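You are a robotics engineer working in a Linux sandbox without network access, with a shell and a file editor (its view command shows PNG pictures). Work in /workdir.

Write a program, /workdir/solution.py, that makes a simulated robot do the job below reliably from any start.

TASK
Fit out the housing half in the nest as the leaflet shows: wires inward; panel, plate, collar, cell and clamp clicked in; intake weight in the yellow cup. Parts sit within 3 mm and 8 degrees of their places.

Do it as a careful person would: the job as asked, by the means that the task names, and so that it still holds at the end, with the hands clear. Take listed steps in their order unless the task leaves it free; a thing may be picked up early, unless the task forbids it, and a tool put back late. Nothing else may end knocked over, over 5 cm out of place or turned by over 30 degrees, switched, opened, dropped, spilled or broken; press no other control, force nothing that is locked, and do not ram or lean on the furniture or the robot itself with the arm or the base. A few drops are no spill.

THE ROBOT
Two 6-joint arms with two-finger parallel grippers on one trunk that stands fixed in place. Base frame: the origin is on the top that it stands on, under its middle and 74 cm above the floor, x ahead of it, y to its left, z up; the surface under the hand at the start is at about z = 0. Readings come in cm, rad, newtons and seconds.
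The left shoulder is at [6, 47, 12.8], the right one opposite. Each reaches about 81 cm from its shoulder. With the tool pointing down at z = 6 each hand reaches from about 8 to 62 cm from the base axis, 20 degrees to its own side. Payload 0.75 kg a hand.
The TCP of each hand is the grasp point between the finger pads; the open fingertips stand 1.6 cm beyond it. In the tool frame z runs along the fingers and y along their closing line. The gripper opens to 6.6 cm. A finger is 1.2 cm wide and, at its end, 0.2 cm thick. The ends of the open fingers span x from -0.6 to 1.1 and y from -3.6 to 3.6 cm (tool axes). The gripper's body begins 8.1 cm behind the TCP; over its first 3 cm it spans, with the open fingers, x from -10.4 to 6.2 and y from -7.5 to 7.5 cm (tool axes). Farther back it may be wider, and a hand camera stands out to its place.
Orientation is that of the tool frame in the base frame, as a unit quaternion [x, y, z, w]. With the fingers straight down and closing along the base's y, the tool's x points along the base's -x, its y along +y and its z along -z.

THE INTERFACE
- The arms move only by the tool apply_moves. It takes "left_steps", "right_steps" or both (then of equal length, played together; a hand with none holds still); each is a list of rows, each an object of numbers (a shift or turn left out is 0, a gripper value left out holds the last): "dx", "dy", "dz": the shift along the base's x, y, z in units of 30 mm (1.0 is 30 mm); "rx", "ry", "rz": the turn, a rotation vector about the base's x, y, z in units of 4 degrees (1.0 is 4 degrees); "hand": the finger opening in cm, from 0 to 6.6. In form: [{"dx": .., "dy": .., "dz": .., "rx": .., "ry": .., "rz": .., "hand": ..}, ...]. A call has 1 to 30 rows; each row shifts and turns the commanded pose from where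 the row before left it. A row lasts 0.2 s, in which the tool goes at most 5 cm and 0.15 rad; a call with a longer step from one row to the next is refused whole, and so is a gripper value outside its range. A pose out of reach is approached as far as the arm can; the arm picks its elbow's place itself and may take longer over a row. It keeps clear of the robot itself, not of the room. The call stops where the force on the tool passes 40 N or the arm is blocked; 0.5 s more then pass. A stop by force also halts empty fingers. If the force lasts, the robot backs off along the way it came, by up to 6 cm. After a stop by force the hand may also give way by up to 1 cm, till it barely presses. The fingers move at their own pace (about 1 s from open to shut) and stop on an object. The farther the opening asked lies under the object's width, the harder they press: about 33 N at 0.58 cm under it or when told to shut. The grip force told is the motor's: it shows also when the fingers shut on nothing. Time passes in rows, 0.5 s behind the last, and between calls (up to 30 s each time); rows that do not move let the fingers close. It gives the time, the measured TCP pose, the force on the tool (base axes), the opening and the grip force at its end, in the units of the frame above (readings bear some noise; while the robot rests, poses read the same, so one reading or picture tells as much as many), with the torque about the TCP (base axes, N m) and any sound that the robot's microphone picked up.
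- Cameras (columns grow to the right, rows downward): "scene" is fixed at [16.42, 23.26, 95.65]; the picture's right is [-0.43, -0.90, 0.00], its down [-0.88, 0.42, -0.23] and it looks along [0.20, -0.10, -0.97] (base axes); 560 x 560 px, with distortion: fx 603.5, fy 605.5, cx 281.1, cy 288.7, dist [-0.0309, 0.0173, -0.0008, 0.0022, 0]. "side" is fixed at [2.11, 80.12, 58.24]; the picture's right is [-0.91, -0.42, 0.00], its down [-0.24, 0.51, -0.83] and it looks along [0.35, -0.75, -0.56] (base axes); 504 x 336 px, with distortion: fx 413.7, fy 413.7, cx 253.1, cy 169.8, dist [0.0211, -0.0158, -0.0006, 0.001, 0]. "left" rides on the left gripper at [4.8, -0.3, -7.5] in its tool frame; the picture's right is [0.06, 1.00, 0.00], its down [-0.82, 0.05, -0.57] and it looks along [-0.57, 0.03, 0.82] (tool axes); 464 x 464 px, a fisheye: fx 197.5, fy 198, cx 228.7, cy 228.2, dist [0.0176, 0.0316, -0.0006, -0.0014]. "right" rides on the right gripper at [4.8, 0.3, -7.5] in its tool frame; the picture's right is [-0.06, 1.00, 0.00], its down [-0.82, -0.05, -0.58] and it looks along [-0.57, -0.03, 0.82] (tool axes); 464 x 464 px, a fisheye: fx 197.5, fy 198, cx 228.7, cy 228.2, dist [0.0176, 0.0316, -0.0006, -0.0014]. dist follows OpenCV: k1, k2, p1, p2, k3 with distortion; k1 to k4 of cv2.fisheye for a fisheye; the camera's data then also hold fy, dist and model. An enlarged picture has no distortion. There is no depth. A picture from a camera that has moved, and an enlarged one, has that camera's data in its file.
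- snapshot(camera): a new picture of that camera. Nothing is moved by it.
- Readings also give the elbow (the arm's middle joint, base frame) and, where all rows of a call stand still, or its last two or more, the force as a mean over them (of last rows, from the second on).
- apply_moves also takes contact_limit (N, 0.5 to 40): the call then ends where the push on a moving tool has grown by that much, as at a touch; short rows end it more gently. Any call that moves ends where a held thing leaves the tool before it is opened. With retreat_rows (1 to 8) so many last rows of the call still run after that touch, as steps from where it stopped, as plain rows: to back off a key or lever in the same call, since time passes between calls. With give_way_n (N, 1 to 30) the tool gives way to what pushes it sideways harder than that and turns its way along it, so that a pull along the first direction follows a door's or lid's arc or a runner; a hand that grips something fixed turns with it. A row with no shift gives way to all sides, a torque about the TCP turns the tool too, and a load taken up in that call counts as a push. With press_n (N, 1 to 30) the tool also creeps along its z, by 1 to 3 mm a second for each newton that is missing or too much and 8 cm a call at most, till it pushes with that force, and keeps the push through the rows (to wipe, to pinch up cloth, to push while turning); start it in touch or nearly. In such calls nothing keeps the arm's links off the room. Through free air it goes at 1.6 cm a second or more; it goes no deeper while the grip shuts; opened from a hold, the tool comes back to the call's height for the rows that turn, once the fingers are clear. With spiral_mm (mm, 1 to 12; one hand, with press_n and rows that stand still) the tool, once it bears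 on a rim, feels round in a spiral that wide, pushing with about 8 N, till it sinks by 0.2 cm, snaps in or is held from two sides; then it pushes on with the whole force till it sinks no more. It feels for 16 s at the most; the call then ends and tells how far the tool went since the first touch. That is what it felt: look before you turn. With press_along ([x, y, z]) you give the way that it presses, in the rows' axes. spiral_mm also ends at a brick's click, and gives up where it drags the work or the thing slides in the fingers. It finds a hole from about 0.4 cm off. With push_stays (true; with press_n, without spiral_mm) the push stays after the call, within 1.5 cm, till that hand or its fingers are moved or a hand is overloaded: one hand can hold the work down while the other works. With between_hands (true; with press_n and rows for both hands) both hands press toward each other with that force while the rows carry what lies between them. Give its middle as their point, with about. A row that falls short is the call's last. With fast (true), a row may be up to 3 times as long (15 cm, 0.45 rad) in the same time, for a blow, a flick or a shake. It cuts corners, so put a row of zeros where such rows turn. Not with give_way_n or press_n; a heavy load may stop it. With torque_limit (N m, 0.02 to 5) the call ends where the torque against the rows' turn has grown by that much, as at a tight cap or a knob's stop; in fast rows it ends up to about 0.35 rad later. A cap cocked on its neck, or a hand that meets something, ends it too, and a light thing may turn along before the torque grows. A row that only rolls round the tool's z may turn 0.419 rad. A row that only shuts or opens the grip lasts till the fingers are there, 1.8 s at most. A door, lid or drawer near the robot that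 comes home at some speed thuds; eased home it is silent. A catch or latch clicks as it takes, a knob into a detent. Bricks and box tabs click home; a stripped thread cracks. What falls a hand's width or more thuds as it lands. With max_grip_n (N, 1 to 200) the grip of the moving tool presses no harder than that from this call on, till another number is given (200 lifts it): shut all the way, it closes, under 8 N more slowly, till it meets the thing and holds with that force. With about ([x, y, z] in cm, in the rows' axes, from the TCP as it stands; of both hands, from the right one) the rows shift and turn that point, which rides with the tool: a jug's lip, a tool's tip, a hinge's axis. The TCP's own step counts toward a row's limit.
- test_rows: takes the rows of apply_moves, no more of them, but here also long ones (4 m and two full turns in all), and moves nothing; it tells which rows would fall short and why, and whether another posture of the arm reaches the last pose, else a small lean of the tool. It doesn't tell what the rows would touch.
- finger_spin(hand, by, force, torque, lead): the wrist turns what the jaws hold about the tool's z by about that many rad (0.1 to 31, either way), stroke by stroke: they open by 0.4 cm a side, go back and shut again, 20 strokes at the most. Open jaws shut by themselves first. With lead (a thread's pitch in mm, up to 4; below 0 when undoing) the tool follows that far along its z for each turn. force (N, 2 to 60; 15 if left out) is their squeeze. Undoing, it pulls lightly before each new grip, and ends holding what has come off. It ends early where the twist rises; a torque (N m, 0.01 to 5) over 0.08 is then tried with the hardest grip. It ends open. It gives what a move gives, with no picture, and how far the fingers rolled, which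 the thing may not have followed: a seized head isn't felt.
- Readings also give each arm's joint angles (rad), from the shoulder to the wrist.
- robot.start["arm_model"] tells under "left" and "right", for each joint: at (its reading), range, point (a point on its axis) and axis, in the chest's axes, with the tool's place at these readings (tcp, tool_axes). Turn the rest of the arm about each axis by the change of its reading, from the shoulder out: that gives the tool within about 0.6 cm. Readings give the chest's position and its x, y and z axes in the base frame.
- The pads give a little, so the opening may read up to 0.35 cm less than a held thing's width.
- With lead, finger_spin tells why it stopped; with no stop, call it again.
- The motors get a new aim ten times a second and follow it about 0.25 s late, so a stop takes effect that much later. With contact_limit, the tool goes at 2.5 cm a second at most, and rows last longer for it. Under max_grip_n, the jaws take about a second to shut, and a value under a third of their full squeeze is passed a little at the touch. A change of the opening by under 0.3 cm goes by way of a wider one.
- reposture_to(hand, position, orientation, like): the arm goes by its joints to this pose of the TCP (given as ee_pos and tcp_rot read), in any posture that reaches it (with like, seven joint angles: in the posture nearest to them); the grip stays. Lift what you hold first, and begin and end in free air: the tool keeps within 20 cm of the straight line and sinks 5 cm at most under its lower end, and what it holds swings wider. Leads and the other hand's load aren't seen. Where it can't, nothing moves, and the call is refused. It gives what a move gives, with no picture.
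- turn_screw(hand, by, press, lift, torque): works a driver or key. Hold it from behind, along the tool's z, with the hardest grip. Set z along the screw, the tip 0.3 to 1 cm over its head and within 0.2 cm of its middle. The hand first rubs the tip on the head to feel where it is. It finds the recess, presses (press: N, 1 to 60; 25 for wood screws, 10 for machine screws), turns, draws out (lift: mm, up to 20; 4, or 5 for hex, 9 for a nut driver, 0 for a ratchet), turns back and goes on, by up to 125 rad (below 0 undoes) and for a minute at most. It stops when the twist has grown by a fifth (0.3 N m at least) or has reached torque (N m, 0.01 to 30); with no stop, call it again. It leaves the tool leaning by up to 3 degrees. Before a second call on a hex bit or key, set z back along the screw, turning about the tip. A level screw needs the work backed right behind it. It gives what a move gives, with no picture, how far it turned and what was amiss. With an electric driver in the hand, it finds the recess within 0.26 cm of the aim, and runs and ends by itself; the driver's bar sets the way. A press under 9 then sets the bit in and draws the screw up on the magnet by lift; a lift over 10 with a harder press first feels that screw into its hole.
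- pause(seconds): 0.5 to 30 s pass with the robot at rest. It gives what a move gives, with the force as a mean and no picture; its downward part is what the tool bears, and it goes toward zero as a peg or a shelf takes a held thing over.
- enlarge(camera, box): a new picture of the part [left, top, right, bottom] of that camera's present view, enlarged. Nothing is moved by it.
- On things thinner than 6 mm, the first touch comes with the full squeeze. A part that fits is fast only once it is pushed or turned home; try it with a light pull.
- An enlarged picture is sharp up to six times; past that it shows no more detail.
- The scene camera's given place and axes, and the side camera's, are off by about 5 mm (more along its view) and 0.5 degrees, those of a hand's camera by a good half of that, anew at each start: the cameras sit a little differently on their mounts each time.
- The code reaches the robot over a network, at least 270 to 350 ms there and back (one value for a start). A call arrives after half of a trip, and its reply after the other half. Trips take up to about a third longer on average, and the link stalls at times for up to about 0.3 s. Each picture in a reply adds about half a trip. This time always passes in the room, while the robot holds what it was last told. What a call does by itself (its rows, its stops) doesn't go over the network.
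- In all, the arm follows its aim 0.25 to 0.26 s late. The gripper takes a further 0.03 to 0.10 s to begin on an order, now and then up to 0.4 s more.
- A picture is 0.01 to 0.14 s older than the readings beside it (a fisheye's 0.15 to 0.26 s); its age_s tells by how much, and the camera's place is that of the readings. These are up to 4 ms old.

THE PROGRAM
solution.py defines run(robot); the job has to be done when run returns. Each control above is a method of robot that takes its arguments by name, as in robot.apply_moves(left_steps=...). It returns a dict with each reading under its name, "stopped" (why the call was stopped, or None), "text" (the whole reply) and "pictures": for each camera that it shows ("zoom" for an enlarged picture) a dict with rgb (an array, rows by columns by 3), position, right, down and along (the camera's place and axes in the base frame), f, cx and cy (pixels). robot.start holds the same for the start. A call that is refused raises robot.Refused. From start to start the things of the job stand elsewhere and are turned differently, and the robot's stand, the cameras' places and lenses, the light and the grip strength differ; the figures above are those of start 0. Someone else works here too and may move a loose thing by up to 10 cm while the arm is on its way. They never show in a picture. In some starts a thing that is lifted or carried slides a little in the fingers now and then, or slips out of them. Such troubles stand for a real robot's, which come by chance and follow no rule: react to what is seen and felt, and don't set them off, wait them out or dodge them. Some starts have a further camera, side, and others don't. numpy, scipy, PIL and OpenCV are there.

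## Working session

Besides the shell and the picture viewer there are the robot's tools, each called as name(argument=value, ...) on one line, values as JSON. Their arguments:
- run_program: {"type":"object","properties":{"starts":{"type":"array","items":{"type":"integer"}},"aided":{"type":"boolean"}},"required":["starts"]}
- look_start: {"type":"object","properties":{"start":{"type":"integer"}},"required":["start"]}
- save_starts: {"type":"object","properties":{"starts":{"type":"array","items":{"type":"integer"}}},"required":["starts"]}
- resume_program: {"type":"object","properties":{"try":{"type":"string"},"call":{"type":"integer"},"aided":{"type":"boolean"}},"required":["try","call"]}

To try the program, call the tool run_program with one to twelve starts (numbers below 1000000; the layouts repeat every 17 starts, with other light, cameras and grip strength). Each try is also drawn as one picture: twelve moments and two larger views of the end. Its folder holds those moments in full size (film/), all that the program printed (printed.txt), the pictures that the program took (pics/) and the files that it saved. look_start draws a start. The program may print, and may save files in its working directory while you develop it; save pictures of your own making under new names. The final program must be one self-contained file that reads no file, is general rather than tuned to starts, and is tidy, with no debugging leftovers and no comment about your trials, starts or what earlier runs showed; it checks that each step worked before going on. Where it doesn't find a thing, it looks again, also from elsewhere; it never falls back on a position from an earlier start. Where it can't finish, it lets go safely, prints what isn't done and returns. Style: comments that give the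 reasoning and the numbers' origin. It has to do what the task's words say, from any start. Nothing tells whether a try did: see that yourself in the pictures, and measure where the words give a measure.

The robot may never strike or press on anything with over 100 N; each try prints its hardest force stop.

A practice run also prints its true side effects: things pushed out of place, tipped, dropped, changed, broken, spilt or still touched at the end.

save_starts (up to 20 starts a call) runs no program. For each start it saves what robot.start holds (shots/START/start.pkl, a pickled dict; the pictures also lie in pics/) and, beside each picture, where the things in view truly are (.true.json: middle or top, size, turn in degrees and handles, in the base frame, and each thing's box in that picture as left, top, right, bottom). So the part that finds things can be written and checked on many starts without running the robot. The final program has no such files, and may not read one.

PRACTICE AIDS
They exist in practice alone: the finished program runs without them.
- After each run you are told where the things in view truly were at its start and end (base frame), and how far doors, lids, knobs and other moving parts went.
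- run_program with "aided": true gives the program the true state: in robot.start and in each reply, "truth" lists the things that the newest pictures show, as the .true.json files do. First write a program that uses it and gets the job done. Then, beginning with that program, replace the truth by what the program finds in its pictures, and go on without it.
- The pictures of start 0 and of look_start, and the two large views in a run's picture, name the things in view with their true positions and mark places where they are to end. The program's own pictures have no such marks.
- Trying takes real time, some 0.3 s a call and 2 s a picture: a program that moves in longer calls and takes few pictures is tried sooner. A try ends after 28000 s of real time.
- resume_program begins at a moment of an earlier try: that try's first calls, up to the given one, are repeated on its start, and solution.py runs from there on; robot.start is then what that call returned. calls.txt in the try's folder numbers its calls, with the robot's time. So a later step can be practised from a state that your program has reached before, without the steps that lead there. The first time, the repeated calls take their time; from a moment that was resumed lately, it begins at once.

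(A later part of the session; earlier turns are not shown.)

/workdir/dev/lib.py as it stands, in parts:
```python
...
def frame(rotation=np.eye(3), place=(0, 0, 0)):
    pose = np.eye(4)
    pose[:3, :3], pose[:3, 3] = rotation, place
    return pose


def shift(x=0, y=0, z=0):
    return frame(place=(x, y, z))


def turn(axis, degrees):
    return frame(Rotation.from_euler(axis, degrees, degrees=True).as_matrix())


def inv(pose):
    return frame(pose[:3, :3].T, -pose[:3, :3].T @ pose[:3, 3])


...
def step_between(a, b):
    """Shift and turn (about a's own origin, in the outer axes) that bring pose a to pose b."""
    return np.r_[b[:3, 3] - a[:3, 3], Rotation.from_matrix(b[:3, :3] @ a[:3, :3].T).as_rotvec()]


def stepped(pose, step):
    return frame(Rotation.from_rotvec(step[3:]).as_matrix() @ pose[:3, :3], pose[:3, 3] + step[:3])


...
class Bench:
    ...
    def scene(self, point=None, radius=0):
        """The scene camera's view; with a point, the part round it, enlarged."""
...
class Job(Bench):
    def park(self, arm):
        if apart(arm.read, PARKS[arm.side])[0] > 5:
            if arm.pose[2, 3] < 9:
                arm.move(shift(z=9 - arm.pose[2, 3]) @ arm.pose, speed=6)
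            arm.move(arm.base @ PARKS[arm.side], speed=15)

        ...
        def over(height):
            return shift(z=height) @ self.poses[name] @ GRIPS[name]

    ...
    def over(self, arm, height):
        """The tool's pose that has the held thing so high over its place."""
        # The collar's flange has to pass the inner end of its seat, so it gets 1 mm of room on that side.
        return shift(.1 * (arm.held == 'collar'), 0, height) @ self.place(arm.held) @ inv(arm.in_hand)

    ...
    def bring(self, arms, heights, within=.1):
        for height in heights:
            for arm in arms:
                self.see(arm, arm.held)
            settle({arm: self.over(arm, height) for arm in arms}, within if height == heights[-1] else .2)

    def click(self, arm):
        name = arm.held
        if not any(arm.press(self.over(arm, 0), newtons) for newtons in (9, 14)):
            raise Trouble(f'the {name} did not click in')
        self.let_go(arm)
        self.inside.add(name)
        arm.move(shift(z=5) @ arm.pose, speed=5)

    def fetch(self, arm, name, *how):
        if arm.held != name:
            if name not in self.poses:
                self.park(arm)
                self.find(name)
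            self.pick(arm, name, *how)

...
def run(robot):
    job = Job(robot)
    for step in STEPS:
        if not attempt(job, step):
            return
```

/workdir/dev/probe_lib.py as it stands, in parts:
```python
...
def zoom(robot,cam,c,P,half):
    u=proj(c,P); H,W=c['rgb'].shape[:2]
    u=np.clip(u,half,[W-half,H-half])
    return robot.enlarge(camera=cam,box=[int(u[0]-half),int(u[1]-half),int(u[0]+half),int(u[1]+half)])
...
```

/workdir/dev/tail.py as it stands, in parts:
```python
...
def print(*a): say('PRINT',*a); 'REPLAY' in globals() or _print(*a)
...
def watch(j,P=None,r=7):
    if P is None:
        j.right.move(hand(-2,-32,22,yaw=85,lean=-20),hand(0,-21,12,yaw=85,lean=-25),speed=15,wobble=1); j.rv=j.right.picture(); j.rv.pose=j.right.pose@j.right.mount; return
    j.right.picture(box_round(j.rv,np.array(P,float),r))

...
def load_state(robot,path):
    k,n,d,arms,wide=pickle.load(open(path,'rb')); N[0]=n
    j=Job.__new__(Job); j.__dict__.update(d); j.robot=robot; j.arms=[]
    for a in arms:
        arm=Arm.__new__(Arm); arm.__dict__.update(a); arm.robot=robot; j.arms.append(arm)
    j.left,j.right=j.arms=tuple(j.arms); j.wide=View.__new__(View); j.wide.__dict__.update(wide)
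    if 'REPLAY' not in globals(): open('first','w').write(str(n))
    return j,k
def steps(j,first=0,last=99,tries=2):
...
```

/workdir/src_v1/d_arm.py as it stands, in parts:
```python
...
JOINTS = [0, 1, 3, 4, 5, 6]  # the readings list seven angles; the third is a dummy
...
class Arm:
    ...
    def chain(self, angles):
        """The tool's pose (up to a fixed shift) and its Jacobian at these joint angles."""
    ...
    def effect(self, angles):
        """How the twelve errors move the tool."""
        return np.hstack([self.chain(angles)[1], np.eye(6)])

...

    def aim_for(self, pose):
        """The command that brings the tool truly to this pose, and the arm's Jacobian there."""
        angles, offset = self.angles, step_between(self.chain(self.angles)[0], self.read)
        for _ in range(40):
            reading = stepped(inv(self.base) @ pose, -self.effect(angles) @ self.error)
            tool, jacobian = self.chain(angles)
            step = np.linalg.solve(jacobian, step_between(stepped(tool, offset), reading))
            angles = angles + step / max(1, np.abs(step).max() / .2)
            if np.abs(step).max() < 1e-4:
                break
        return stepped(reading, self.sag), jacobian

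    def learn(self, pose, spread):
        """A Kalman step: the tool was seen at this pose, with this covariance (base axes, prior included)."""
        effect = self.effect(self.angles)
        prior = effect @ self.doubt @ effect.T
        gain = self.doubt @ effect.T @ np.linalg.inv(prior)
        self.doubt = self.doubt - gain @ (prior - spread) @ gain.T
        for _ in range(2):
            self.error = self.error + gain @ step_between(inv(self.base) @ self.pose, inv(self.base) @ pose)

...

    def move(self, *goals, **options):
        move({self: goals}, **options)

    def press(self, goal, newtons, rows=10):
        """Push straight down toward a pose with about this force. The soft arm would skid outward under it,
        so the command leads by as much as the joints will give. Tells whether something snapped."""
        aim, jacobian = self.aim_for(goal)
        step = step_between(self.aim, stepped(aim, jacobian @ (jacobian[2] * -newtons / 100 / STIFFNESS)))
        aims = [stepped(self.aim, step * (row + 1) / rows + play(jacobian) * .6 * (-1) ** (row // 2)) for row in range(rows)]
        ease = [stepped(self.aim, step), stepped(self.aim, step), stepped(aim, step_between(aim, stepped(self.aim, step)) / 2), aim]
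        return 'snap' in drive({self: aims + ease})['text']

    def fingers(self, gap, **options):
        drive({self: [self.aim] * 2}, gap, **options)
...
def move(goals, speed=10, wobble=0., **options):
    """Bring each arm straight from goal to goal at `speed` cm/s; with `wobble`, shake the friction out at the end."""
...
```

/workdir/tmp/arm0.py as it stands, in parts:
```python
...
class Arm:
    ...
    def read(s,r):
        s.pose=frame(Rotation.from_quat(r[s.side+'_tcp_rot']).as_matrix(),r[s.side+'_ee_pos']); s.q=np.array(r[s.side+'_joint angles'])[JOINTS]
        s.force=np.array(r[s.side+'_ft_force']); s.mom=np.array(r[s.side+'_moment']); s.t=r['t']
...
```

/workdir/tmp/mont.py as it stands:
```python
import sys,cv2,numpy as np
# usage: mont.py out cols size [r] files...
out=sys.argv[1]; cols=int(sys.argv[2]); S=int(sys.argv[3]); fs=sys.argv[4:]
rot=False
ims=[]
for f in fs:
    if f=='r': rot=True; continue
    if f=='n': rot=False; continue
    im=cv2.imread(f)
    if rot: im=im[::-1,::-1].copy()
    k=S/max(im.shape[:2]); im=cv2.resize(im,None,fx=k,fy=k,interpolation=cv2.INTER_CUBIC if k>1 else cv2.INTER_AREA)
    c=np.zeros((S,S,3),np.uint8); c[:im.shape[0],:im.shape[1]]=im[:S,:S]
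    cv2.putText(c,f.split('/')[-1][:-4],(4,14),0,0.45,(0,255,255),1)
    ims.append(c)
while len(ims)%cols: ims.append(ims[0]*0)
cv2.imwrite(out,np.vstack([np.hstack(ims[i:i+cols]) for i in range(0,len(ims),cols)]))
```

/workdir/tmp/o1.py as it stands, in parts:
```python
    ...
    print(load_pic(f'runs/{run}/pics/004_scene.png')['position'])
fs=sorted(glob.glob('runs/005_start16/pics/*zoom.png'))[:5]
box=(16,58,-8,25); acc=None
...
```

```bash
cd /workdir && cat dev/tail.py tmp/main.py tmp/drops.py build.py S L R tmp/tr.py; ls runs | tail -30
```

```text
# ---- dev harness: records replies, logs fits
import pickle, copy, time, sys, os
np.set_printoptions(precision=2,suppress=True,linewidth=200)
def show(T): return np.r_[T[:3,3],Rotation.from_matrix(T[:3,:3]).as_euler('xyz',degrees=True)].round(2)
LOG=[]; FITS=[]; N=[0]
def say(*a):
    LOG.append(f'{N[0]:3d} '+' '.join(str(x) for x in a))
def strip(r):
    r=dict(r); r['pictures']={k:{kk:vv for kk,vv in p.items() if kk!='rgb'} for k,p in (r.get('pictures') or {}).items()}; return r
class Rec:
    def __init__(s,robot): s.r=robot; s.start=robot.start; s.Refused=robot.Refused; s.calls=[('start',{},strip(robot.start))]
    def __getattr__(s,name):
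        def call(**kw):
            N[0]+=1
            try: r=getattr(s.r,name)(**kw)
            except s.Refused as e: say('REFUSED',e); s.calls.append((name,kw,str(e))); raise
            s.calls.append((name,kw,strip(r)))
            if name not in('snapshot','enlarge'):
                extra=[l for l in r['text'].split('\n') if l.strip() and not l.startswith(('t:','left_','right_','chest','left joints allow','right joints allow'))]
                if extra or r['stopped']: say('TEXT',r['stopped'],' | '.join(extra)[:300])
            return r
        return call
_fit=fit
def fit(views,poses,hiders,freedoms,reaches,moves=None):
    m=_fit(views,poses,hiders,freedoms,reaches,moves)
    FITS.append((N[0],','.join(list(f.names)[0] for f in freedoms),[copy.copy(v) for v in views],dict(m.poses),list(hiders)))
    back=inv(m.poses['nest']) if len(poses)>1 and 'nest' in poses else np.eye(4); out=[]
    for f,v in zip(freedoms,m.moves):
        n=list(f.names)[0]
        out.append(f"{n} {m.shares[n]:.2f}/{m.counts[n]} "+str(np.r_[v[:3],np.degrees(v[3:])].round(2) if n in('nest','finger') else show(back@m.poses[n])))
    say('fit',len(FITS)-1,f'v{len(views)}',' | '.join(out))
    return m
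_settle=settle
def settle(goals,*a,**k):
    n=N[0]; _settle(goals,*a,**k); say('settle',N[0]-n,*[step_between(g,s.pose)[:3] for s,g in goals.items()])
_fingers=Arm.fingers
def fingers(s,gap,**k):
    _fingers(s,gap,**k); say('fingers',s.side,round(gap,2),'->',s.gap,'tip',show(s.pose@TIP@DOWN))
Arm.fingers=fingers
_run=run
_print=print
def print(*a): say('PRINT',*a); 'REPLAY' in globals() or _print(*a)
def run(robot):
    rec=Rec(robot) if 'REPLAY' not in globals() else robot
    try: main(rec)
    except Exception:
        import traceback; say(traceback.format_exc()); _print(traceback.format_exc()[-300:])
    finally:
        if 'REPLAY' not in globals():
            pickle.dump(rec.calls,open('calls.pkl','wb')); open('log.txt','w').write('\n'.join(LOG)+'\n')

def peek(j,*points,r=5):
    for p in points: j.scene(np.array(p,float),r)

_press=Arm.press
def press(s,goal,newtons,*a,**k):
    r=_press(s,goal,newtons,*a,**k); say('press',newtons,r,'off',step_between(goal,s.pose)[:3],'F',s.force); return r
Arm.press=press
def watch(j,P=None,r=7):
    if P is None:
        j.right.move(hand(-2,-32,22,yaw=85,lean=-20),hand(0,-21,12,yaw=85,lean=-25),speed=15,wobble=1); j.rv=j.right.picture(); j.rv.pose=j.right.pose@j.right.mount; return
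    j.right.picture(box_round(j.rv,np.array(P,float),r))

JOBS=[]
_init=Job.__init__
def init(s,r): _init(s,r); JOBS.append(s)
Job.__init__=init

def save_state(j,k):
    if 'REPLAY' in globals(): return
    def clean(d): return {a:b for a,b in d.items() if a not in('robot','left','right','arms','wide')}
    wide=copy.copy(j.wide); wide.channels={}
    pickle.dump((k,N[0],clean(j.__dict__),[clean(a.__dict__) for a in j.arms],wide.__dict__),open(f'state_{N[0]}.pkl','wb'))
def load_state(robot,path):
    k,n,d,arms,wide=pickle.load(open(path,'rb')); N[0]=n
    j=Job.__new__(Job); j.__dict__.update(d); j.robot=robot; j.arms=[]
    for a in arms:
        arm=Arm.__new__(Arm); arm.__dict__.update(a); arm.robot=robot; j.arms.append(arm)
    j.left,j.right=j.arms=tuple(j.arms); j.wide=View.__new__(View); j.wide.__dict__.update(wide)
    if 'REPLAY' not in globals(): open('first','w').write(str(n))
    return j,k
def steps(j,first=0,last=99,tries=2):
    global ATTEMPTS; ATTEMPTS=tries
    try:
        for k,step in list(enumerate(STEPS))[first:last+1]:
            say('STEP',k,step.__name__)
            if not attempt(j,step): break
            save_state(j,k+1)
    finally:
        for a in j.arms:
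            if a.held: a.fingers(a.gap+.8)
        for a in j.arms[::-1]: j.park(a)
        j.scene(); peek(j,(-2,-9,0),(0,5,0),r=8)
def main(robot):
    steps(Job(robot))
def survey(j,name,at,tag):
    L,R=j.arms; views=[]; hid=[]
    for a in j.arms:
        if not a.held: a.move(shift(z=5)@a.pose if a.pose[2,3]<7 else a.pose,speed=6)
    if not R.held: j.park(R)
    if not L.held:
        x,y=at[:2,3]
        for P in (hand(x-3,y+3,4.5,90,25),hand(x-4,y-2,4.5,180,25)):
            try:
                L.move(P,gap=6.6); j.look(L); v=L.picture(); z=L.picture(box_round(v,np.array([x,y,-1]),7)); views+=[v,z]; hid+=[L.hiders()]*2
            except Trouble as t: say('TROUBLE',t)
        j.park(L)
    views.append(j.scene(np.array([*at[:2,3],-1]),7)); hid.append([])
    tr=j.robot.calls[-1][2].get('truth')
    pickle.dump(dict(name=name,at=at,views=[v.__dict__ for v in views],hiders=[[(k,P) for k,(m,P) in zip(('finger','thumb','palm'),h)] for h in hid],resting=j.resting(),truth=tr,tag=tag),open(f'drop_{name}.pkl','wb'))
    for t in tr:
        if name in t['name'].split()[-1]: say('PRINT DROP',name,tag,(np.array(t['centre'])-[35.5,10,3]).round(1),t['yaw']+90,'tilt',t['tilt'])
def drop(j,arms,arm,clear,rng):
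    name=arm.held; f=rng.uniform(0,1) if rng.uniform()<.4 else 0; h=clear if f else rng.uniform(1.5,clear)
    ups={a:shift(z=j.over(a,clear)[2,3]-a.pose[2,3]-(clear-h))@a.pose for a in arms}
    move({a:[ups[a],stepped(ups[a],f*step_between(ups[a],j.over(a,clear)))] for a in arms},speed=6)
    at=arm.pose@arm.in_hand; j.let_go(arm,.4); return at,f'h{h:.1f} f{f:.2f}'
def main(robot):
    rng=np.random.default_rng(int(abs(robot.start['left_ee_pos'][0])*100+abs(robot.start['pictures']['scene']['position'][0])*1000))
    j=Job(robot); L,R=j.arms
    j.begin(); attempt(j,Job.seat_housing)
    if rng.uniform()<.5:
        j.fetch(L,'cell'); survey(j,'cell',*drop(j,[L],L,4,rng))
        j.fetch(L,'clamp',(6,2.5)); survey(j,'clamp',*drop(j,[L],L,4,rng))
        j.fetch(L,'pump'); R.move(shift(0,-14,11)@CRADLES['collar']@GRIPS['collar'],speed=15); j.fetch(R,'collar'); j.forget('weight')
        a,b=(L,R) if rng.uniform()<.5 else (R,L); name=a.held
        at,tag=drop(j,[L,R],a,5,rng)
        a.move(shift(z=3)@a.pose@shift(z=-5)); j.scene(at[:3,3],7)
        other=b.held; b.move(shift(z=4)@CRADLES[other]@inv(b.in_hand),speed=4); b.move(shift(z=.3)@CRADLES[other]@inv(b.in_hand),speed=3,wobble=1.3); j.let_go(b); b.move(shift(z=3)@b.pose@shift(z=-3))
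        survey(j,name,shift(*CRADLES[name][:3,3]/2+at[:3,3]/2),tag)
    else:
        for st in STEPS[2:7]: attempt(j,st)
        for name in ('panel','plate'):
            j.fetch(L,name); survey(j,name,*drop(j,[L],L,4.5,rng))
import sys,glob
src=''.join(open(f).read() for f in sorted(glob.glob('/workdir/src/*.py')))
open('/workdir/dev/lib.py','w').write(src)
if len(sys.argv)>1: open('/workdir/solution.py','w').write(src+''.join('\n\n'+open(f).read() for f in sys.argv[1:] if f!='final'))
#!/bin/bash
# S run_prefix : short summary of each run
for d in /workdir/runs/$1*; do echo "== $(basename $d) $(tail -1 $d/calls.txt | cut -c1-14)"; grep -E "PRINT|press .* False|REFUSED|Error|TEXT" $d/log.txt | grep -vE "heard: snap|None stops so" | sed 's/  */ /g' | cut -c1-150; n=$(tail -1 $d/calls.txt | cut -d' ' -f1); python3 /workdir/tmp/tr.py $(basename $d) housing,cell,pump,collar,clamp,weight,panel,plate $((n-2)) 9999 | sed 's/ [0-9]*:/ /' | tr '\n' ';'; echo; done
#!/bin/bash
# L [from_call] [run]: log of the last run
d=${2:-$(ls -d /workdir/runs/* | tail -1)}; awk -v n=${1:-0} '$1>=n || $1!~/^[0-9]+$/' $d/log.txt | sed 's/  */ /g; s/\[ /[/g; s/ \]/]/g' | sed "s/\.\([] ]\)/\1/g; s/-0\([] ]\)/0\1/g" | cut -c1-230
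#!/bin/bash
python3 /workdir/dev/replay.py "$@"
"""tr.py run name [from to]: truth of a thing in the nest frame whenever it changes"""
import pickle,sys,glob,numpy as np
d=sorted(glob.glob('/workdir/runs/'+sys.argv[1]+'*'),key=lambda d:d.endswith(sys.argv[1]))[-1]
C=pickle.load(open(d+'/calls.pkl','rb')); a,b=(int(x) for x in sys.argv[3:5]) if len(sys.argv)>3 else (0,9999)
off=int(open(d+'/first').read()) if glob.glob(d+'/first') else 0
K=dict(housing='bare housing half',pump='leaded pump',weight='piped intake weight',panel='leaded switch panel',plate='leaded lamp plate',cell='leaded battery cell',collar='piped bottle collar',clamp='pump clamp')
for name in sys.argv[2].split(','):
    last=None; out=[]
    for i,(n,kw,r) in enumerate(C):
        if isinstance(r,str) or not a<=i+off<=b: continue
        for t in r.get('truth') or []:
            if t['name']==K[name]:
                s=f"{np.round(np.array(t['centre'])-[35.5,10,3],1).tolist()} {t['yaw']+90:.0f} t{t['tilt']}".replace(',','')
                if s!=last: out.append(f'{i+off}:{s}')
                last=s
    print(name,' '.join(out))
014_start0
015_start0
016_start0
017_start0
018_start0
019_start0
020_start0
021_start0
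022_start0
022_start1
022_start2
023_start1
023_start2
024_start3
025_start4
025_start5
025_start6
025_start7
025_start8
025_start9
026_start1
026_start10
026_start11
026_start12
026_start13
026_start14
026_start15
026_start16
026_start2
026_start7
```

View /workdir/start0/pics/000_scene.png

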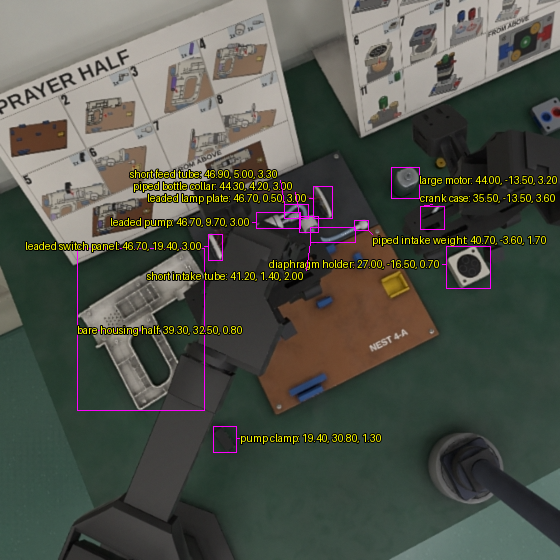

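```bash
cd /workdir && ./L 0 runs/026_start2 | tail -12; python3 - <<'E'
import pickle,numpy as np
C=pickle.load(open('runs/026_start2/calls.pkl','rb'))
print(C[0][2]['arm_model']['left']['range'],C[0][2]['arm_model']['right']['range'])
print(C[0][2]['arm_model']['left'])
for n,kw,r in C[-8:]:
    if n=='apply_moves': print(r['left_joint angles'], [l for l in r['text'].split('\n') if 'reach' in l or 'allow' in l])
E
./L 0 runs/026_start16 | tail -22
```

```text
 arm.move(over(heights[0]) @ shift(z=-3), over(heights[0]), wobble=1.3, gap=WIDTHS[name] + opening)
 ~~~~~~~~^^^^^^^^^^^^^^^^^^^^^^^^^^^^^^^^^^^^^^^^^^^^^^^^^^^^^^^^^^^^^^^^^^^^^^^^^^^^^^^^^^^^^^^^^^
 File "solution.py", line 586, in move
 move({self: goals}, **options)
 ~~~~^^^^^^^^^^^^^^^^^^^^^^^^^^
 File "solution.py", line 647, in move
 drive({arm: aims[1:] for arm, aims in routes.items()}, **options)
 ~~~~~^^^^^^^^^^^^^^^^^^^^^^^^^^^^^^^^^^^^^^^^^^^^^^^^^^^^^^^^^^^^
 File "solution.py", line 630, in drive
 raise Trouble(cut_short)
<run_path>.Trouble: a pose is out of reach

[[-3.05433, 3.05433], [-1.81514, 1.22173], [0.0, 0.0], [0.03491, 3.10669], [-3.05433, 3.05433], [-1.8326, 2.19911], [-3.05433, 3.05433]] [[-3.05433, 3.05433], [-1.81514, 1.22173], [0.0, 0.0], [0.03491, 3.10669], [-3.05433, 3.05433], [-1.8326, 2.19911], [-3.05433, 3.05433]]
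{'at': [0.53756, -0.02566, 0.0, 1.63834, -0.00035, 1.54409, 0.53407], 'range': [[-3.05433, 3.05433], [-1.81514, 1.22173], [0.0, 0.0], [0.03491, 3.10669], [-3.05433, 3.05433], [-1.8326, 2.19911], [-3.05433, 3.05433]], 'point': [[6.0, 47.0, -4.8], [6.0, 47.0, 0.0], [6.0, 47.0, 0.0], [10.45, 44.35, 30.15], [27.62, 34.12, 29.31], [36.2, 29.0, 28.89], [36.06, 29.09, 18.42]], 'axis': [[0.0, 0.0, -1.0], [0.512, 0.859, 0.0], [0.0, 0.0, 0.0], [0.512, 0.859, 0.0], [-0.8582, 0.5116, 0.0419], [0.512, 0.859, 0.0004], [0.0129, -0.0082, 0.9999]], 'slides': [False, False, False, False, False, False, False], 'tcp': [35.95, 29.16, 8.92], 'tool_axes': [[-0.9999, 0.0026, 0.0121], [0.0027, 1.0, 0.0081], [-0.0121, 0.0082, -0.9999]]}
[0.733, 0.295, 0.0, 1.854, 0.415, 0.777, 2.059] ["left joints allow a turn about the tool's z of: [5.061, -0.873]"]
[0.733, 0.295, 0.0, 1.854, 0.415, 0.777, 2.059] ["left joints allow a turn about the tool's z of: [5.061, -0.873]"]
[0.733, 0.241, 0.0, 1.808, 0.375, 0.881, 2.119] ["left joints allow a turn about the tool's z of: [5.061, -0.873]"]
[0.717, 0.185, 0.0, 1.85, 0.052, 0.709, 3.053] ['left hand out of reach, approached as far as the arm can: row 10 (row 10: joint 6 at its end (1 is at the shoulder); short by 0.4 cm and 0.087 rad)', "left joints allow a turn about the tool's z of: [6.109, 0.0]"]
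 61 fit 29 v1 clamp 0.04/3 [9.17 -21.17 -2.1 0 0 -9.89]
 62 fit 30 v1 clamp 0.56/45 [3.98 -7.86 -2.1 0.03 0 -85.98]
 63 fit 31 v1 clamp 0.60/52 [3.99 -9.19 -2.1 -0.02 0.01 -85.9]
 64 fit 32 v1 clamp 0.26/12 [22.39 15.38 -2.1 0 0 -30.48]
 65 fit 33 v1 clamp 0.09/7 [3.06 -29.13 -2.1 0 0 -39.37]
 65 Traceback (most recent call last):
 File "solution.py", line 1137, in run
 try: main(rec)
 ~~~~^^^^^
 File "solution.py", line 1216, in main
 j.fetch(L,'clamp',(6,2.5)); survey(j,'clamp',*drop(j,[L],L,4,rng))
 ~~~~~~~^^^^^^^^^^^^^^^^^^^
 File "solution.py", line 960, in fetch
 self.find(name)
 ~~~~~~~~~^^^^^^
 File "solution.py", line 754, in find
 return self.find_clamp()
 ~~~~~~~~~~~~~~~^^
 File "solution.py", line 748, in find_clamp
 raise Trouble('the clamp is not in sight')
<run_path>.Trouble: the clamp is not in sight
```

```bash
cd /workdir && ./L 0 runs/026_start16 | grep -n "clamp" | head -10; cat dev/replay.py; ls shots/16 shots/16/pics; ls runs/026_start16/pics | tail -14
```

```text
41: 58 fit 26 v1 clamp 0.39/31 [20.89 -26.9 -2.1 0.01 0 -90.89]
42: 59 fit 27 v1 clamp 0.50/24 [-10.99 22.65 -2.1 0 0 3.47]
43: 60 fit 28 v1 clamp 0.37/31 [-28.38 36.13 -2.1 0 0.01 54.32]
44: 61 fit 29 v1 clamp 0.04/3 [9.17 -21.17 -2.1 0 0 -9.89]
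45: 62 fit 30 v1 clamp 0.56/45 [3.98 -7.86 -2.1 0.03 0 -85.98]
46: 63 fit 31 v1 clamp 0.60/52 [3.99 -9.19 -2.1 -0.02 0.01 -85.9]
47: 64 fit 32 v1 clamp 0.26/12 [22.39 15.38 -2.1 0 0 -30.48]
48: 65 fit 33 v1 clamp 0.09/7 [3.06 -29.13 -2.1 0 0 -39.37]
54: j.fetch(L,'clamp',(6,2.5)); survey(j,'clamp',*drop(j,[L],L,4,rng))
60: return self.find_clamp()
"""replay.py run_folder [--new] fit_ids... : replays a run offline (with the code it used, or the present solution.py) and draws fits"""
import sys; sys.path.insert(0,'/workdir/dev')
from util import *
def replay(run,new=False,upto=None):
    calls=pickle.load(open(run+'/calls.pkl','rb'))
    g={'__name__':'sol','REPLAY':1}; exec(compile(open('/workdir/solution.py' if new else run+'/solution.py').read(),'sol','exec'),g)
    files=sorted((f for f in glob.glob(run+'/pics/*.png') if '/000_' not in f),key=lambda f:int(f.split('/')[-1].split('_')[0]))
    pc=[i for i,c in enumerate(calls) if i and not isinstance(c[2],str) and c[2]['pictures']]; where=dict(zip(pc,files)); g['WHERE']=where
    def fill(i,r):
        r=dict(r); r['pictures']={k:dict(p) for k,p in r['pictures'].items()}
        for k,p in r['pictures'].items(): p['rgb']=cv2.imread(where[i] if i else f'{run}/pics/000_{k}.png')[:,:,::-1].copy()
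        return r
    class Refused(Exception): pass
    class Stop(BaseException): pass
    class R:
        replay=True; start=fill(0,calls[0][2])
        def __getattr__(s,name):
            if name=='Refused': return Refused
            def call(**kw):
                g['N'][0]+=1; i=g['N'][0]
                if i>=len(calls) or calls[i][0]!=name or (upto is not None and len(g['FITS'])>upto): raise Stop
                if isinstance(calls[i][2],str): raise Refused(calls[i][2])
                return fill(i,calls[i][2])
            return call
    try: g['run'](R())
    except Stop: pass
    return g
def draw(g,ids,S=1):
    ims=[]
    for i in ids:
        if i[0]=='c':
            im=cv2.imread(g['WHERE'][int(i[1:])])[::-1,::-1,::-1].copy(); cv2.putText(im,i,(4,14),0,.5,(255,255,0),1); ims.append(im); continue
        i,_,k=str(i).partition('.'); n,name,views,things,hiders=g['FITS'][int(i)]
        for v in (views if not k else [views[int(k)]]):
            im=cv2.resize(v.rgb,None,fx=S,fy=S,interpolation=cv2.INTER_CUBIC); e=g['edges_of'](v,things,hiders,4)
            for u in (v.project(e.points)+.5)*S-.5: cv2.circle(im,(int(round(u[0]*16)),int(round(u[1]*16))),16,(255,0,255),-1,cv2.LINE_AA,4)
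            im=im[::-1,::-1].copy(); cv2.putText(im,f'{i} {name} c{n}',(4,14),0,.5,(255,255,0),1); ims.append(im)
    montage('/workdir/tmp/m.png',ims,min(3,len(ims)),520)
if __name__=='__main__':
    a=sys.argv[2:]; new='--new' in a; ids=[x for x in a if x[0]!='-']
    run=sys.argv[1].rstrip('/'); run=sorted(glob.glob('/workdir/runs/*'))[-1] if run=='.' else sorted(glob.glob(f'/workdir/runs/{run}*'),key=len)[0]
    g=replay(run,new,max([int(x.split('.')[0]) for x in ids if x[0]!='c']+[-1]) if ids else None)
    if ids: draw(g,ids,2)
    if '--log' in a: print('\n'.join(g['LOG']))
shots/16:
pics
start.pkl

shots/16/pics:
000_left.json
000_left.png
000_left.true.json
000_right.json
000_right.png
000_right.true.json
000_scene.json
000_scene.png
000_scene.true.json
000_side.json
000_side.png
000_side.true.json
076_zoom.json
076_zoom.png
077_zoom.json
077_zoom.png
078_zoom.json
078_zoom.png
079_zoom.json
079_zoom.png
080_zoom.json
080_zoom.png
081_zoom.json
081_zoom.png
082_zoom.json
082_zoom.png
```

```bash
cd /workdir && ./R 026_start16 27 c57 26 && python3 tmp/tr.py 026_start16 clamp
```

```text
Traceback (most recent call last):
  File "sol", line 1137, in run
  File "sol", line 1215, in main
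  File "sol", line 1201, in survey
TypeError: 'function' object is not subscriptable
Traceback (most recent call last):
  File "/workdir/dev/replay.py", line 43, in <module>
    if ids: draw(g,ids,2)
            ~~~~^^^^^^^^^
  File "/workdir/dev/replay.py", line 33, in draw
    i,_,k=str(i).partition('.'); n,name,views,things,hiders=g['FITS'][int(i)]
                                                            ~~~~~~~~~^^^^^^^^
IndexError: list index out of range
```

View /workdir/tmp/m.png

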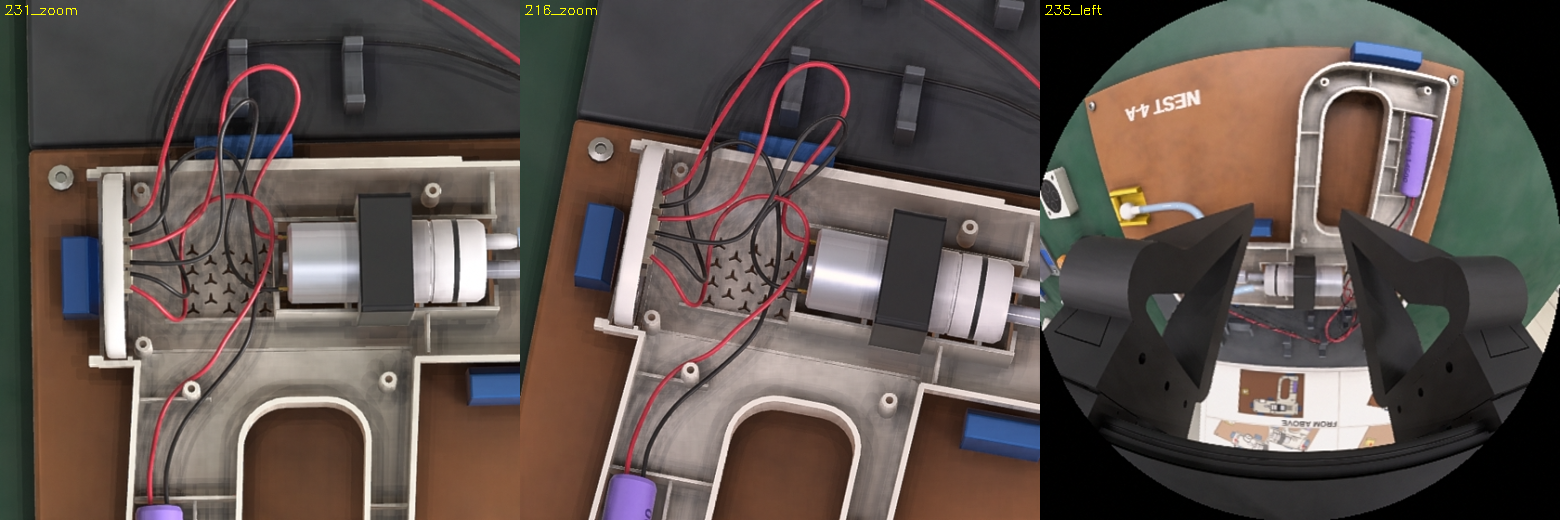

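```bash
cd /workdir && python3 tmp/tr.py 026_start16 clamp; ls runs/026_start16/pics | tail -22 | grep png; cd runs/026_start16/pics; python3 /workdir/tmp/mont.py /workdir/tmp/m.png 3 520 074_scene.png 076_zoom.png 075_zoom.png
```

```text
clamp 0:[-12.1 22.5 -1.7] 4 t0
068_zoom.png
073_zoom.png
074_scene.png
075_zoom.png
076_zoom.png
077_zoom.png
078_zoom.png
079_zoom.png
080_zoom.png
081_zoom.png
082_zoom.png
```

View /workdir/tmp/m.png

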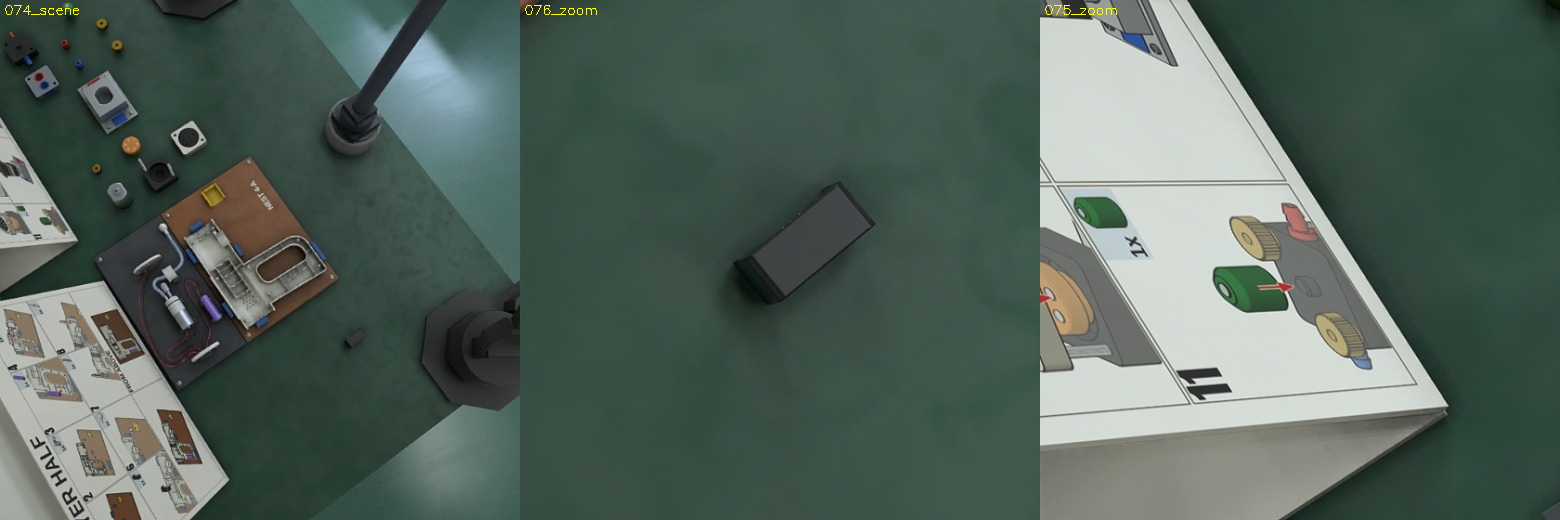

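```bash
cd /workdir && python3 - <<'E'
import pickle,glob,numpy as np
for d in sorted(glob.glob('runs/02[3-6]*')):
    C=pickle.load(open(d+'/calls.pkl','rb')); out=[]
    for i,(n,kw,r) in enumerate(C):
        if not isinstance(r,str) and r.get('stopped'): out.append(f"{i} t{r['t']:.0f} {r['stopped'][:70]}")
    print(d[5:],len(C),out)
E
```

```text
023_start1 211 []
023_start2 214 []
024_start3 189 []
025_start4 193 []
025_start5 235 []
025_start6 158 ['30 t73 stopped in row 8 (left hand): the held thing left the tool; the comman', '139 t390 stopped in row 6 (left hand): the force on the tool passed its limit a', '152 t434 stopped in row 7 (left hand): the force on the tool passed its limit a']
025_start7 133 ['116 t334 stopped in row 6 (left hand): the force on the tool passed its limit a', '127 t370 stopped in row 6 (left hand): the force on the tool passed its limit a']
025_start8 181 []
025_start9 167 ['150 t439 stopped in row 4 (left hand): the held thing left the tool; the comman']
026_start1 123 []
026_start10 122 []
026_start11 118 []
026_start12 124 []
026_start13 118 []
026_start14 121 []
026_start15 107 []
026_start16 66 []
026_start2 105 []
026_start7 105 []
```

```bash
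cd /workdir && python3 - <<'E'
import pickle,glob,numpy as np
np.set_printoptions(precision=1,suppress=True,linewidth=250)
C=pickle.load(open('runs/025_start4/calls.pkl','rb'))
for i in (0,len(C)-1):
    for t in C[i][2]['truth']:
        if 'wire' in t['name'] or 'lead' in t['name'].split()[-1] or 'tube' in t['name']:
            print(i,t['name'],{k:(np.array(v)-[35.5,10,3]).round(1).tolist() if k in('corners',) else '' for k,v in t.items() if k in('corners',)})
print([t['name'] for t in C[0][2]['truth']])
print([t for t in C[0][2]['truth'] if 'wire' in t['name']][:1])
E
```

```text
0 short intake tube {'corners': [[5.2, -12.5, -1.3], [5.2, -12.5, -1.3], [7.8, -5.8, 0.0], [6.4, -6.1, -0.3]]}
0 short feed tube {'corners': [[9.6, -5.8, 0.0], [11.2, -6.2, 0.1], [12.4, -5.3, 0.5], [11.8, -2.8, 0.4]]}
0 black cell wire {'corners': [[6.4, -3.1, -1.9], [7.5, -3.7, -1.9], [10.8, 9.0, 0.7], [10.8, 9.0, 0.7]]}
0 red cell wire {'corners': [[6.9, -3.1, -1.9], [7.4, -3.1, -1.9], [10.4, 9.0, 0.7], [10.4, 9.0, 0.7]]}
192 short intake tube {'corners': [[-6.1, -12.4, -1.3], [-6.1, -12.4, -1.3], [-3.5, -5.7, 0.0], [-4.9, -6.0, -0.3]]}
['bare housing half', 'leaded pump', 'piped intake weight', 'leaded switch panel', 'leaded lamp plate', 'leaded battery cell', 'piped bottle collar', 'pump clamp', 'short intake tube', 'crank case', 'large motor', 'short feed tube', 'diaphragm holder', 'wobble plate', 'black cell wire', 'red cell wire']
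[{'name': 'black cell wire', 'centre': [43.6, 11.7, 1.7], 'corners': [[41.9, 6.9, 1.1], [43.0, 6.3, 1.1], [46.3, 19.0, 3.7], [46.3, 19.0, 3.7]], 'top_z': 3.7}]
```

```bash
cd /workdir && ls runs/025_start4 runs/025_start4/film; ls runs/025_start4/pics | tail -8; cd runs; python3 ../tmp/mont.py ../tmp/m.png 2 780 $(ls 025_start4/pics/*scene.png | tail -1) $(ls 025_start5/pics/*scene.png | tail -1)
```

```text
runs/025_start4:
calls.pkl
calls.txt
film
film.png
log.txt
pics
printed.txt
solution.py
state_101.pkl
state_110.pkl
state_111.pkl
state_136.pkl
state_137.pkl
state_140.pkl
state_164.pkl
state_165.pkl
state_186.pkl
state_187.pkl
state_22.pkl
state_41.pkl
state_60.pkl
state_61.pkl

runs/025_start4/film:
00_0s.png
01_16s.png
02_42s.png
03_79s.png
04_109s.png
05_146s.png
06_193s.png
07_245s.png
08_306s.png
09_381s.png
10_470s.png
11_548s.png
226_left.json
226_left.png
229_scene.json
229_scene.png
230_zoom.json
230_zoom.png
231_zoom.json
231_zoom.png
```

View /workdir/tmp/m.png

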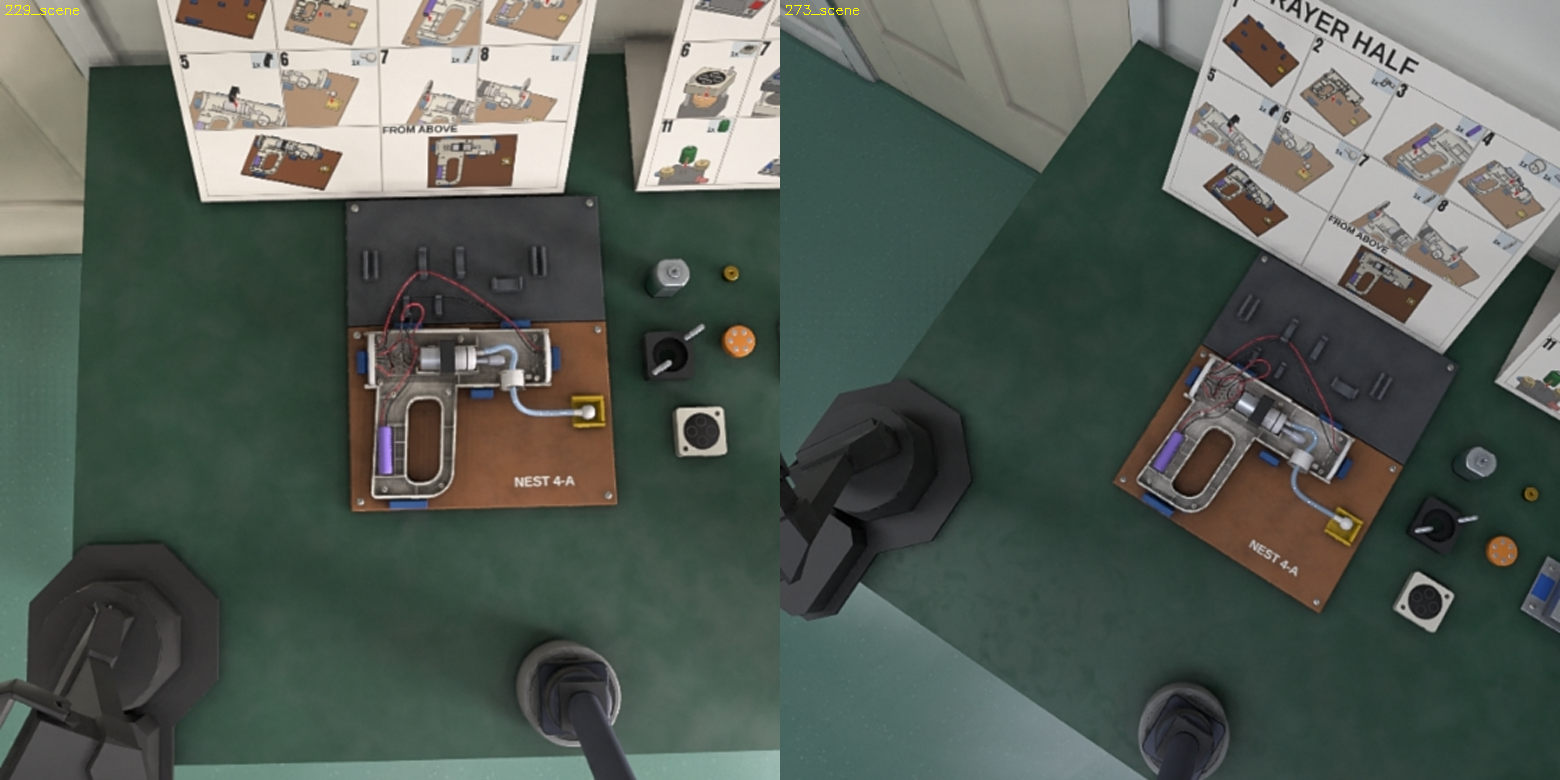

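```bash
cd /workdir && python3 - <<'E'
import re
p='src/d_arm.py'; s=open(p).read()
old=s[s.index("    def aim_for(self, pose):"):s.index("    def learn(self")]
new='''    def solve(self, pose):
        """The joint angles and the reading with which the tool is truly at this pose, and how far it falls short."""
        angles, offset = self.angles, step_between(self.chain(self.angles)[0], self.read)
        for _ in range(40):
            reading = stepped(inv(self.base) @ pose, -self.effect(angles) @ self.error)
            tool, jacobian = self.chain(angles)
            short = step_between(stepped(tool, offset), reading)
            step = np.linalg.solve(jacobian, short)
            angles = angles + step / max(1, np.abs(step).max() / .2)
            if np.abs(step).max() < 1e-4:
                break
        return (angles + np.pi) % (2 * np.pi) - np.pi, reading, np.linalg.norm(short)

    def reaches(self, pose):
        """With a tenth of a radian to spare in each joint; twice that in the elbow, which goes soft when straight."""
        angles, _, short = self.solve(pose)
        low, high = np.array(self.model['range'])[JOINTS].T
        return short < .1 and ((angles > low + [.1, .1, .2, .1, .1, .1]) & (angles < high - .1)).all()

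    def aim_for(self, pose):
        """The command that brings the tool truly to this pose, and the arm's Jacobian there."""
        angles, reading, _ = self.solve(pose)
        return stepped(reading, self.sag), self.chain(angles)[1]

'''
s=s.replace(old,new)
old=s[s.index("    def move(self, *goals, **options):"):s.index("    def press(self")]
new='''    def move(self, *goals, **options):
        """The wrist cannot roll all the way round, so a wide roll goes by a pose that has it half done."""
        legs, start, roll = [], self.pose, self.angles[5]
        for goal in goals:
            end = self.solve(goal)[0][5]
            if abs(end - roll) > 2:
                half = frame(goal[:3, :3], (start[:3, 3] + goal[:3, 3]) / 2)
                legs.append(half @ turn('z', np.degrees(self.solve(half)[0][5] - (roll + end) / 2)))
            legs.append(goal)
            start, roll = goal, end
        move({self: legs}, **options)

'''
s=s.replace(old,new)
open(p,'w').write(s)
E
cat > tmp/wire.py <<'E'
def main(robot):
    j,k=load_state(robot,'/workdir/runs/025_start4/state_140.pkl'); L,R=j.arms
    j.last=getattr(j,'last',{})
    def shot(): j.scene(np.array([6.,0,0]),14); watch(j,(7,1,0),10)
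    watch(j); shot()
    j.fetch(L,'panel')
    def at(x,z,y=0): return shift(x,y,0)@j.over(L,z)
    L.move(shift(z=3)@L.pose,speed=5); shot()
    L.move(at(7,7),speed=5); shot()
    L.move(at(2,9),speed=5); shot()
    L.move(at(-5,9),speed=5); shot()
    L.move(at(-5,3),speed=5); shot()
    L.move(at(0,3),at(0,2),speed=5,wobble=1.3); shot()
    j.bring([L],(1,.5)); j.click(L); shot()
    j.park(R)
    steps(j,11)
E
python3 build.py dev/tail.py tmp/wire.py; python3 - <<'E'
import pickle
C=pickle.load(open('/workdir/runs/025_start4/calls.pkl','rb'))
for n,kw,r in C[160:180]:
    if n=='apply_moves': print(r['left_joint angles'],r['left_ee_pos'])
E
```

```text
[0.911, 0.134, 0.0, 2.051, -0.506, 0.766, -1.843] [35.33, 20.17, 6.24]
[0.909, 0.133, 0.0, 2.047, -0.501, 0.768, -1.845] [35.38, 20.09, 6.34]
[0.913, 0.141, 0.0, 2.054, -0.515, 0.756, -1.822] [35.35, 20.04, 5.92]
[0.911, 0.141, 0.0, 2.054, -0.515, 0.754, -1.831] [35.41, 20.07, 5.94]
[0.916, 0.061, 0.0, 1.988, -0.447, 0.897, -1.927] [35.11, 20.2, 10.33]
[0.962, 0.887, 0.0, 0.759, -0.365, 1.297, -2.058] [46.5, 0.92, 6.54]
[0.962, 0.887, 0.0, 0.761, -0.365, 1.297, -2.058] [46.5, 0.92, 6.56]
[0.962, 0.883, 0.0, 0.731, -0.372, 1.332, -2.009] [46.61, 1.12, 7.71]
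[0.962, 0.895, 0.0, 0.768, -0.377, 1.285, -1.984] [46.68, 1.05, 5.93]
[0.962, 0.895, 0.0, 0.768, -0.379, 1.285, -1.984] [46.7, 1.05, 5.98]
[0.962, 0.895, 0.0, 0.653, -0.372, 1.396, -2.026] [46.77, 1.05, 9.31]
[1.143, 0.593, 0.0, 1.234, -0.435, 1.178, -1.798] [35.43, 1.17, 8.64]
[1.143, 0.607, 0.0, 1.262, -0.435, 1.141, -1.789] [35.22, 1.22, 6.98]
```

resume_program(try="025_start4", call=140, aided=true)

```text
start 4: the program ran to its end; ended at 494 s after 51 calls; force stops 0; side effects: none; picture: runs/027_start4/film.png
truly, at the start (base frame, cm): bare housing half middle [28.2, 35.2, 0.8], turned -101.0 degrees; leaded pump middle [46.7, 9.7, 3.0], turned -90.0 degrees; piped intake weight middle [40.7, -3.6, 1.7], turned 90.0 degrees; leaded switch panel middle [46.7, 19.4, 3.0], turned -90.0 degrees; leaded lamp plate middle [46.7, 0.5, 3.0], turned -90.0 degrees; leaded battery cell middle [41.7, 13.8, 2.5], turned -180.0 degrees; piped bottle collar middle [44.3, 4.2, 3.0], turned -90.0 degrees; pump clamp middle [13.1, 17.2, 1.3], turned -115.0 degrees; short intake tube middle [41.2, 1.4, 2.0]; crank case middle [35.5, -13.5, 3.6], turned -90.0 degrees; large motor middle [44.0, -13.5, 3.2], turned -90.0 degrees; short feed tube middle [46.9, 5.0, 3.3]; diaphragm holder middle [27.0, -16.5, 0.7], turned -90.0 degrees; wobble plate middle [37.0, -21.5, 0.9], turned -90.0 degrees; black cell wire middle [43.6, 11.7, 1.7]; red cell wire middle [43.4, 12.2, 1.7]
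truly, at the end (base frame, cm): bare housing half middle [29.4, 10.1, 2.0], turned -90.0 degrees; leaded pump middle [35.4, 9.9, 3.0], turned -91.0 degrees; piped intake weight middle [29.4, -3.6, 1.7], turned 90.0 degrees; leaded switch panel middle [35.4, 19.5, 3.0], turned -90.0 degrees; leaded lamp plate middle [46.8, 0.5, 3.0], turned -87.0 degrees; leaded battery cell middle [25.5, 18.3, 2.5], turned -90.0 degrees; piped bottle collar middle [32.9, 4.3, 3.0], turned -89.0 degrees; pump clamp middle [35.4, 11.4, 3.4], turned -90.0 degrees; diaphragm holder middle [27.0, -16.5, 0.7], turned -90.0 degrees; wobble plate middle [37.0, -21.5, 0.9], turned -90.0 degrees; crank case middle [35.5, -13.5, 3.6], turned -90.0 degrees; brass cam middle [45.0, -21.5, 0.6], turned -90.0 degrees; valve plate middle [44.5, -43.5, 0.6], turned -90.0 degrees; large motor middle [44.0, -13.5, 3.2], turned -90.0 degrees; pump head middle [44.5, -52.5, 1.2], turned -90.0 degrees; short intake tube middle [29.9, 1.5, 2.0]
.__dict__) for a in j.arms],wide.__dict__),open(f'state_{N[0]}.pkl','wb'))
    ~~~~~~~~~~~^^^^^^^^^^^^^^^^^^^^^^^^^^^^^^^^^^^^^^^^^^^^^^^^^^^^^^^^^^^^^^^^^^^^^^^^^^^^^^^^^^^^^^^^^^^^^^^^^^^^^^^^^^^^^
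_pickle.PicklingError: Can't pickle <class '<run_path>.View'>: import of module '<run_path>' failed
```

```bash
cd /workdir && ./L 0 | grep -v "^ \|fit" | head -20; cd runs/027_start4/pics; ls *zoom.png | tr '\n' ' '; python3 - <<'E'
import glob,json,subprocess
fs=sorted(glob.glob('*zoom.png'))
sc=[f for f in fs if json.load(open(f[:-4]+'.json'))['position'][2]>60]
print(sc)
subprocess.run(['python3','/workdir/tmp/mont.py','/workdir/tmp/m.png','4','480']+sc[:8])
rs=[fs[fs.index(f)+1] for f in sc[:8]]
subprocess.run(['python3','/workdir/tmp/mont.py','/workdir/tmp/m2.png','4','480','r']+rs)
E
```

```text
150 settle 1 [-0.06 0.1 0.06]
153 settle 1 [0.04 0.03 0.05]
154 fingers left 0 -> 0.5 tip [11.52 9.62 1.24 -0.11 25.04 -179.51]
176 settle 2 [0.05 -0.02 -0.13]
179 settle 1 [-0.09 0.05 0]
180 TEXT None heard: snap
180 press 9 True off [-0.11 -0.07 0] F [-4.2 4.2 -2.4]
181 fingers left 1.29 -> 1.32 tip [0.4 9.53 1.3 -0.07 24.84 178.97]
185 STEP 11 keep_housing
191 Traceback (most recent call last):
_pickle.PicklingError: Can't pickle <class '<run_path>.View'>: import of module '<run_path>' failed

175_zoom.png 179_zoom.png 180_zoom.png 185_zoom.png 188_zoom.png 193_zoom.png 194_zoom.png 196_zoom.png 197_zoom.png 199_zoom.png 200_zoom.png 202_zoom.png 203_zoom.png 205_zoom.png 206_zoom.png 208_zoom.png 209_zoom.png 211_zoom.png 216_zoom.png 222_zoom.png 223_zoom.png 229_zoom.png 230_zoom.png ['179_zoom.png', '193_zoom.png', '196_zoom.png', '199_zoom.png', '202_zoom.png', '205_zoom.png', '208_zoom.png', '222_zoom.png', '229_zoom.png', '230_zoom.png']
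```

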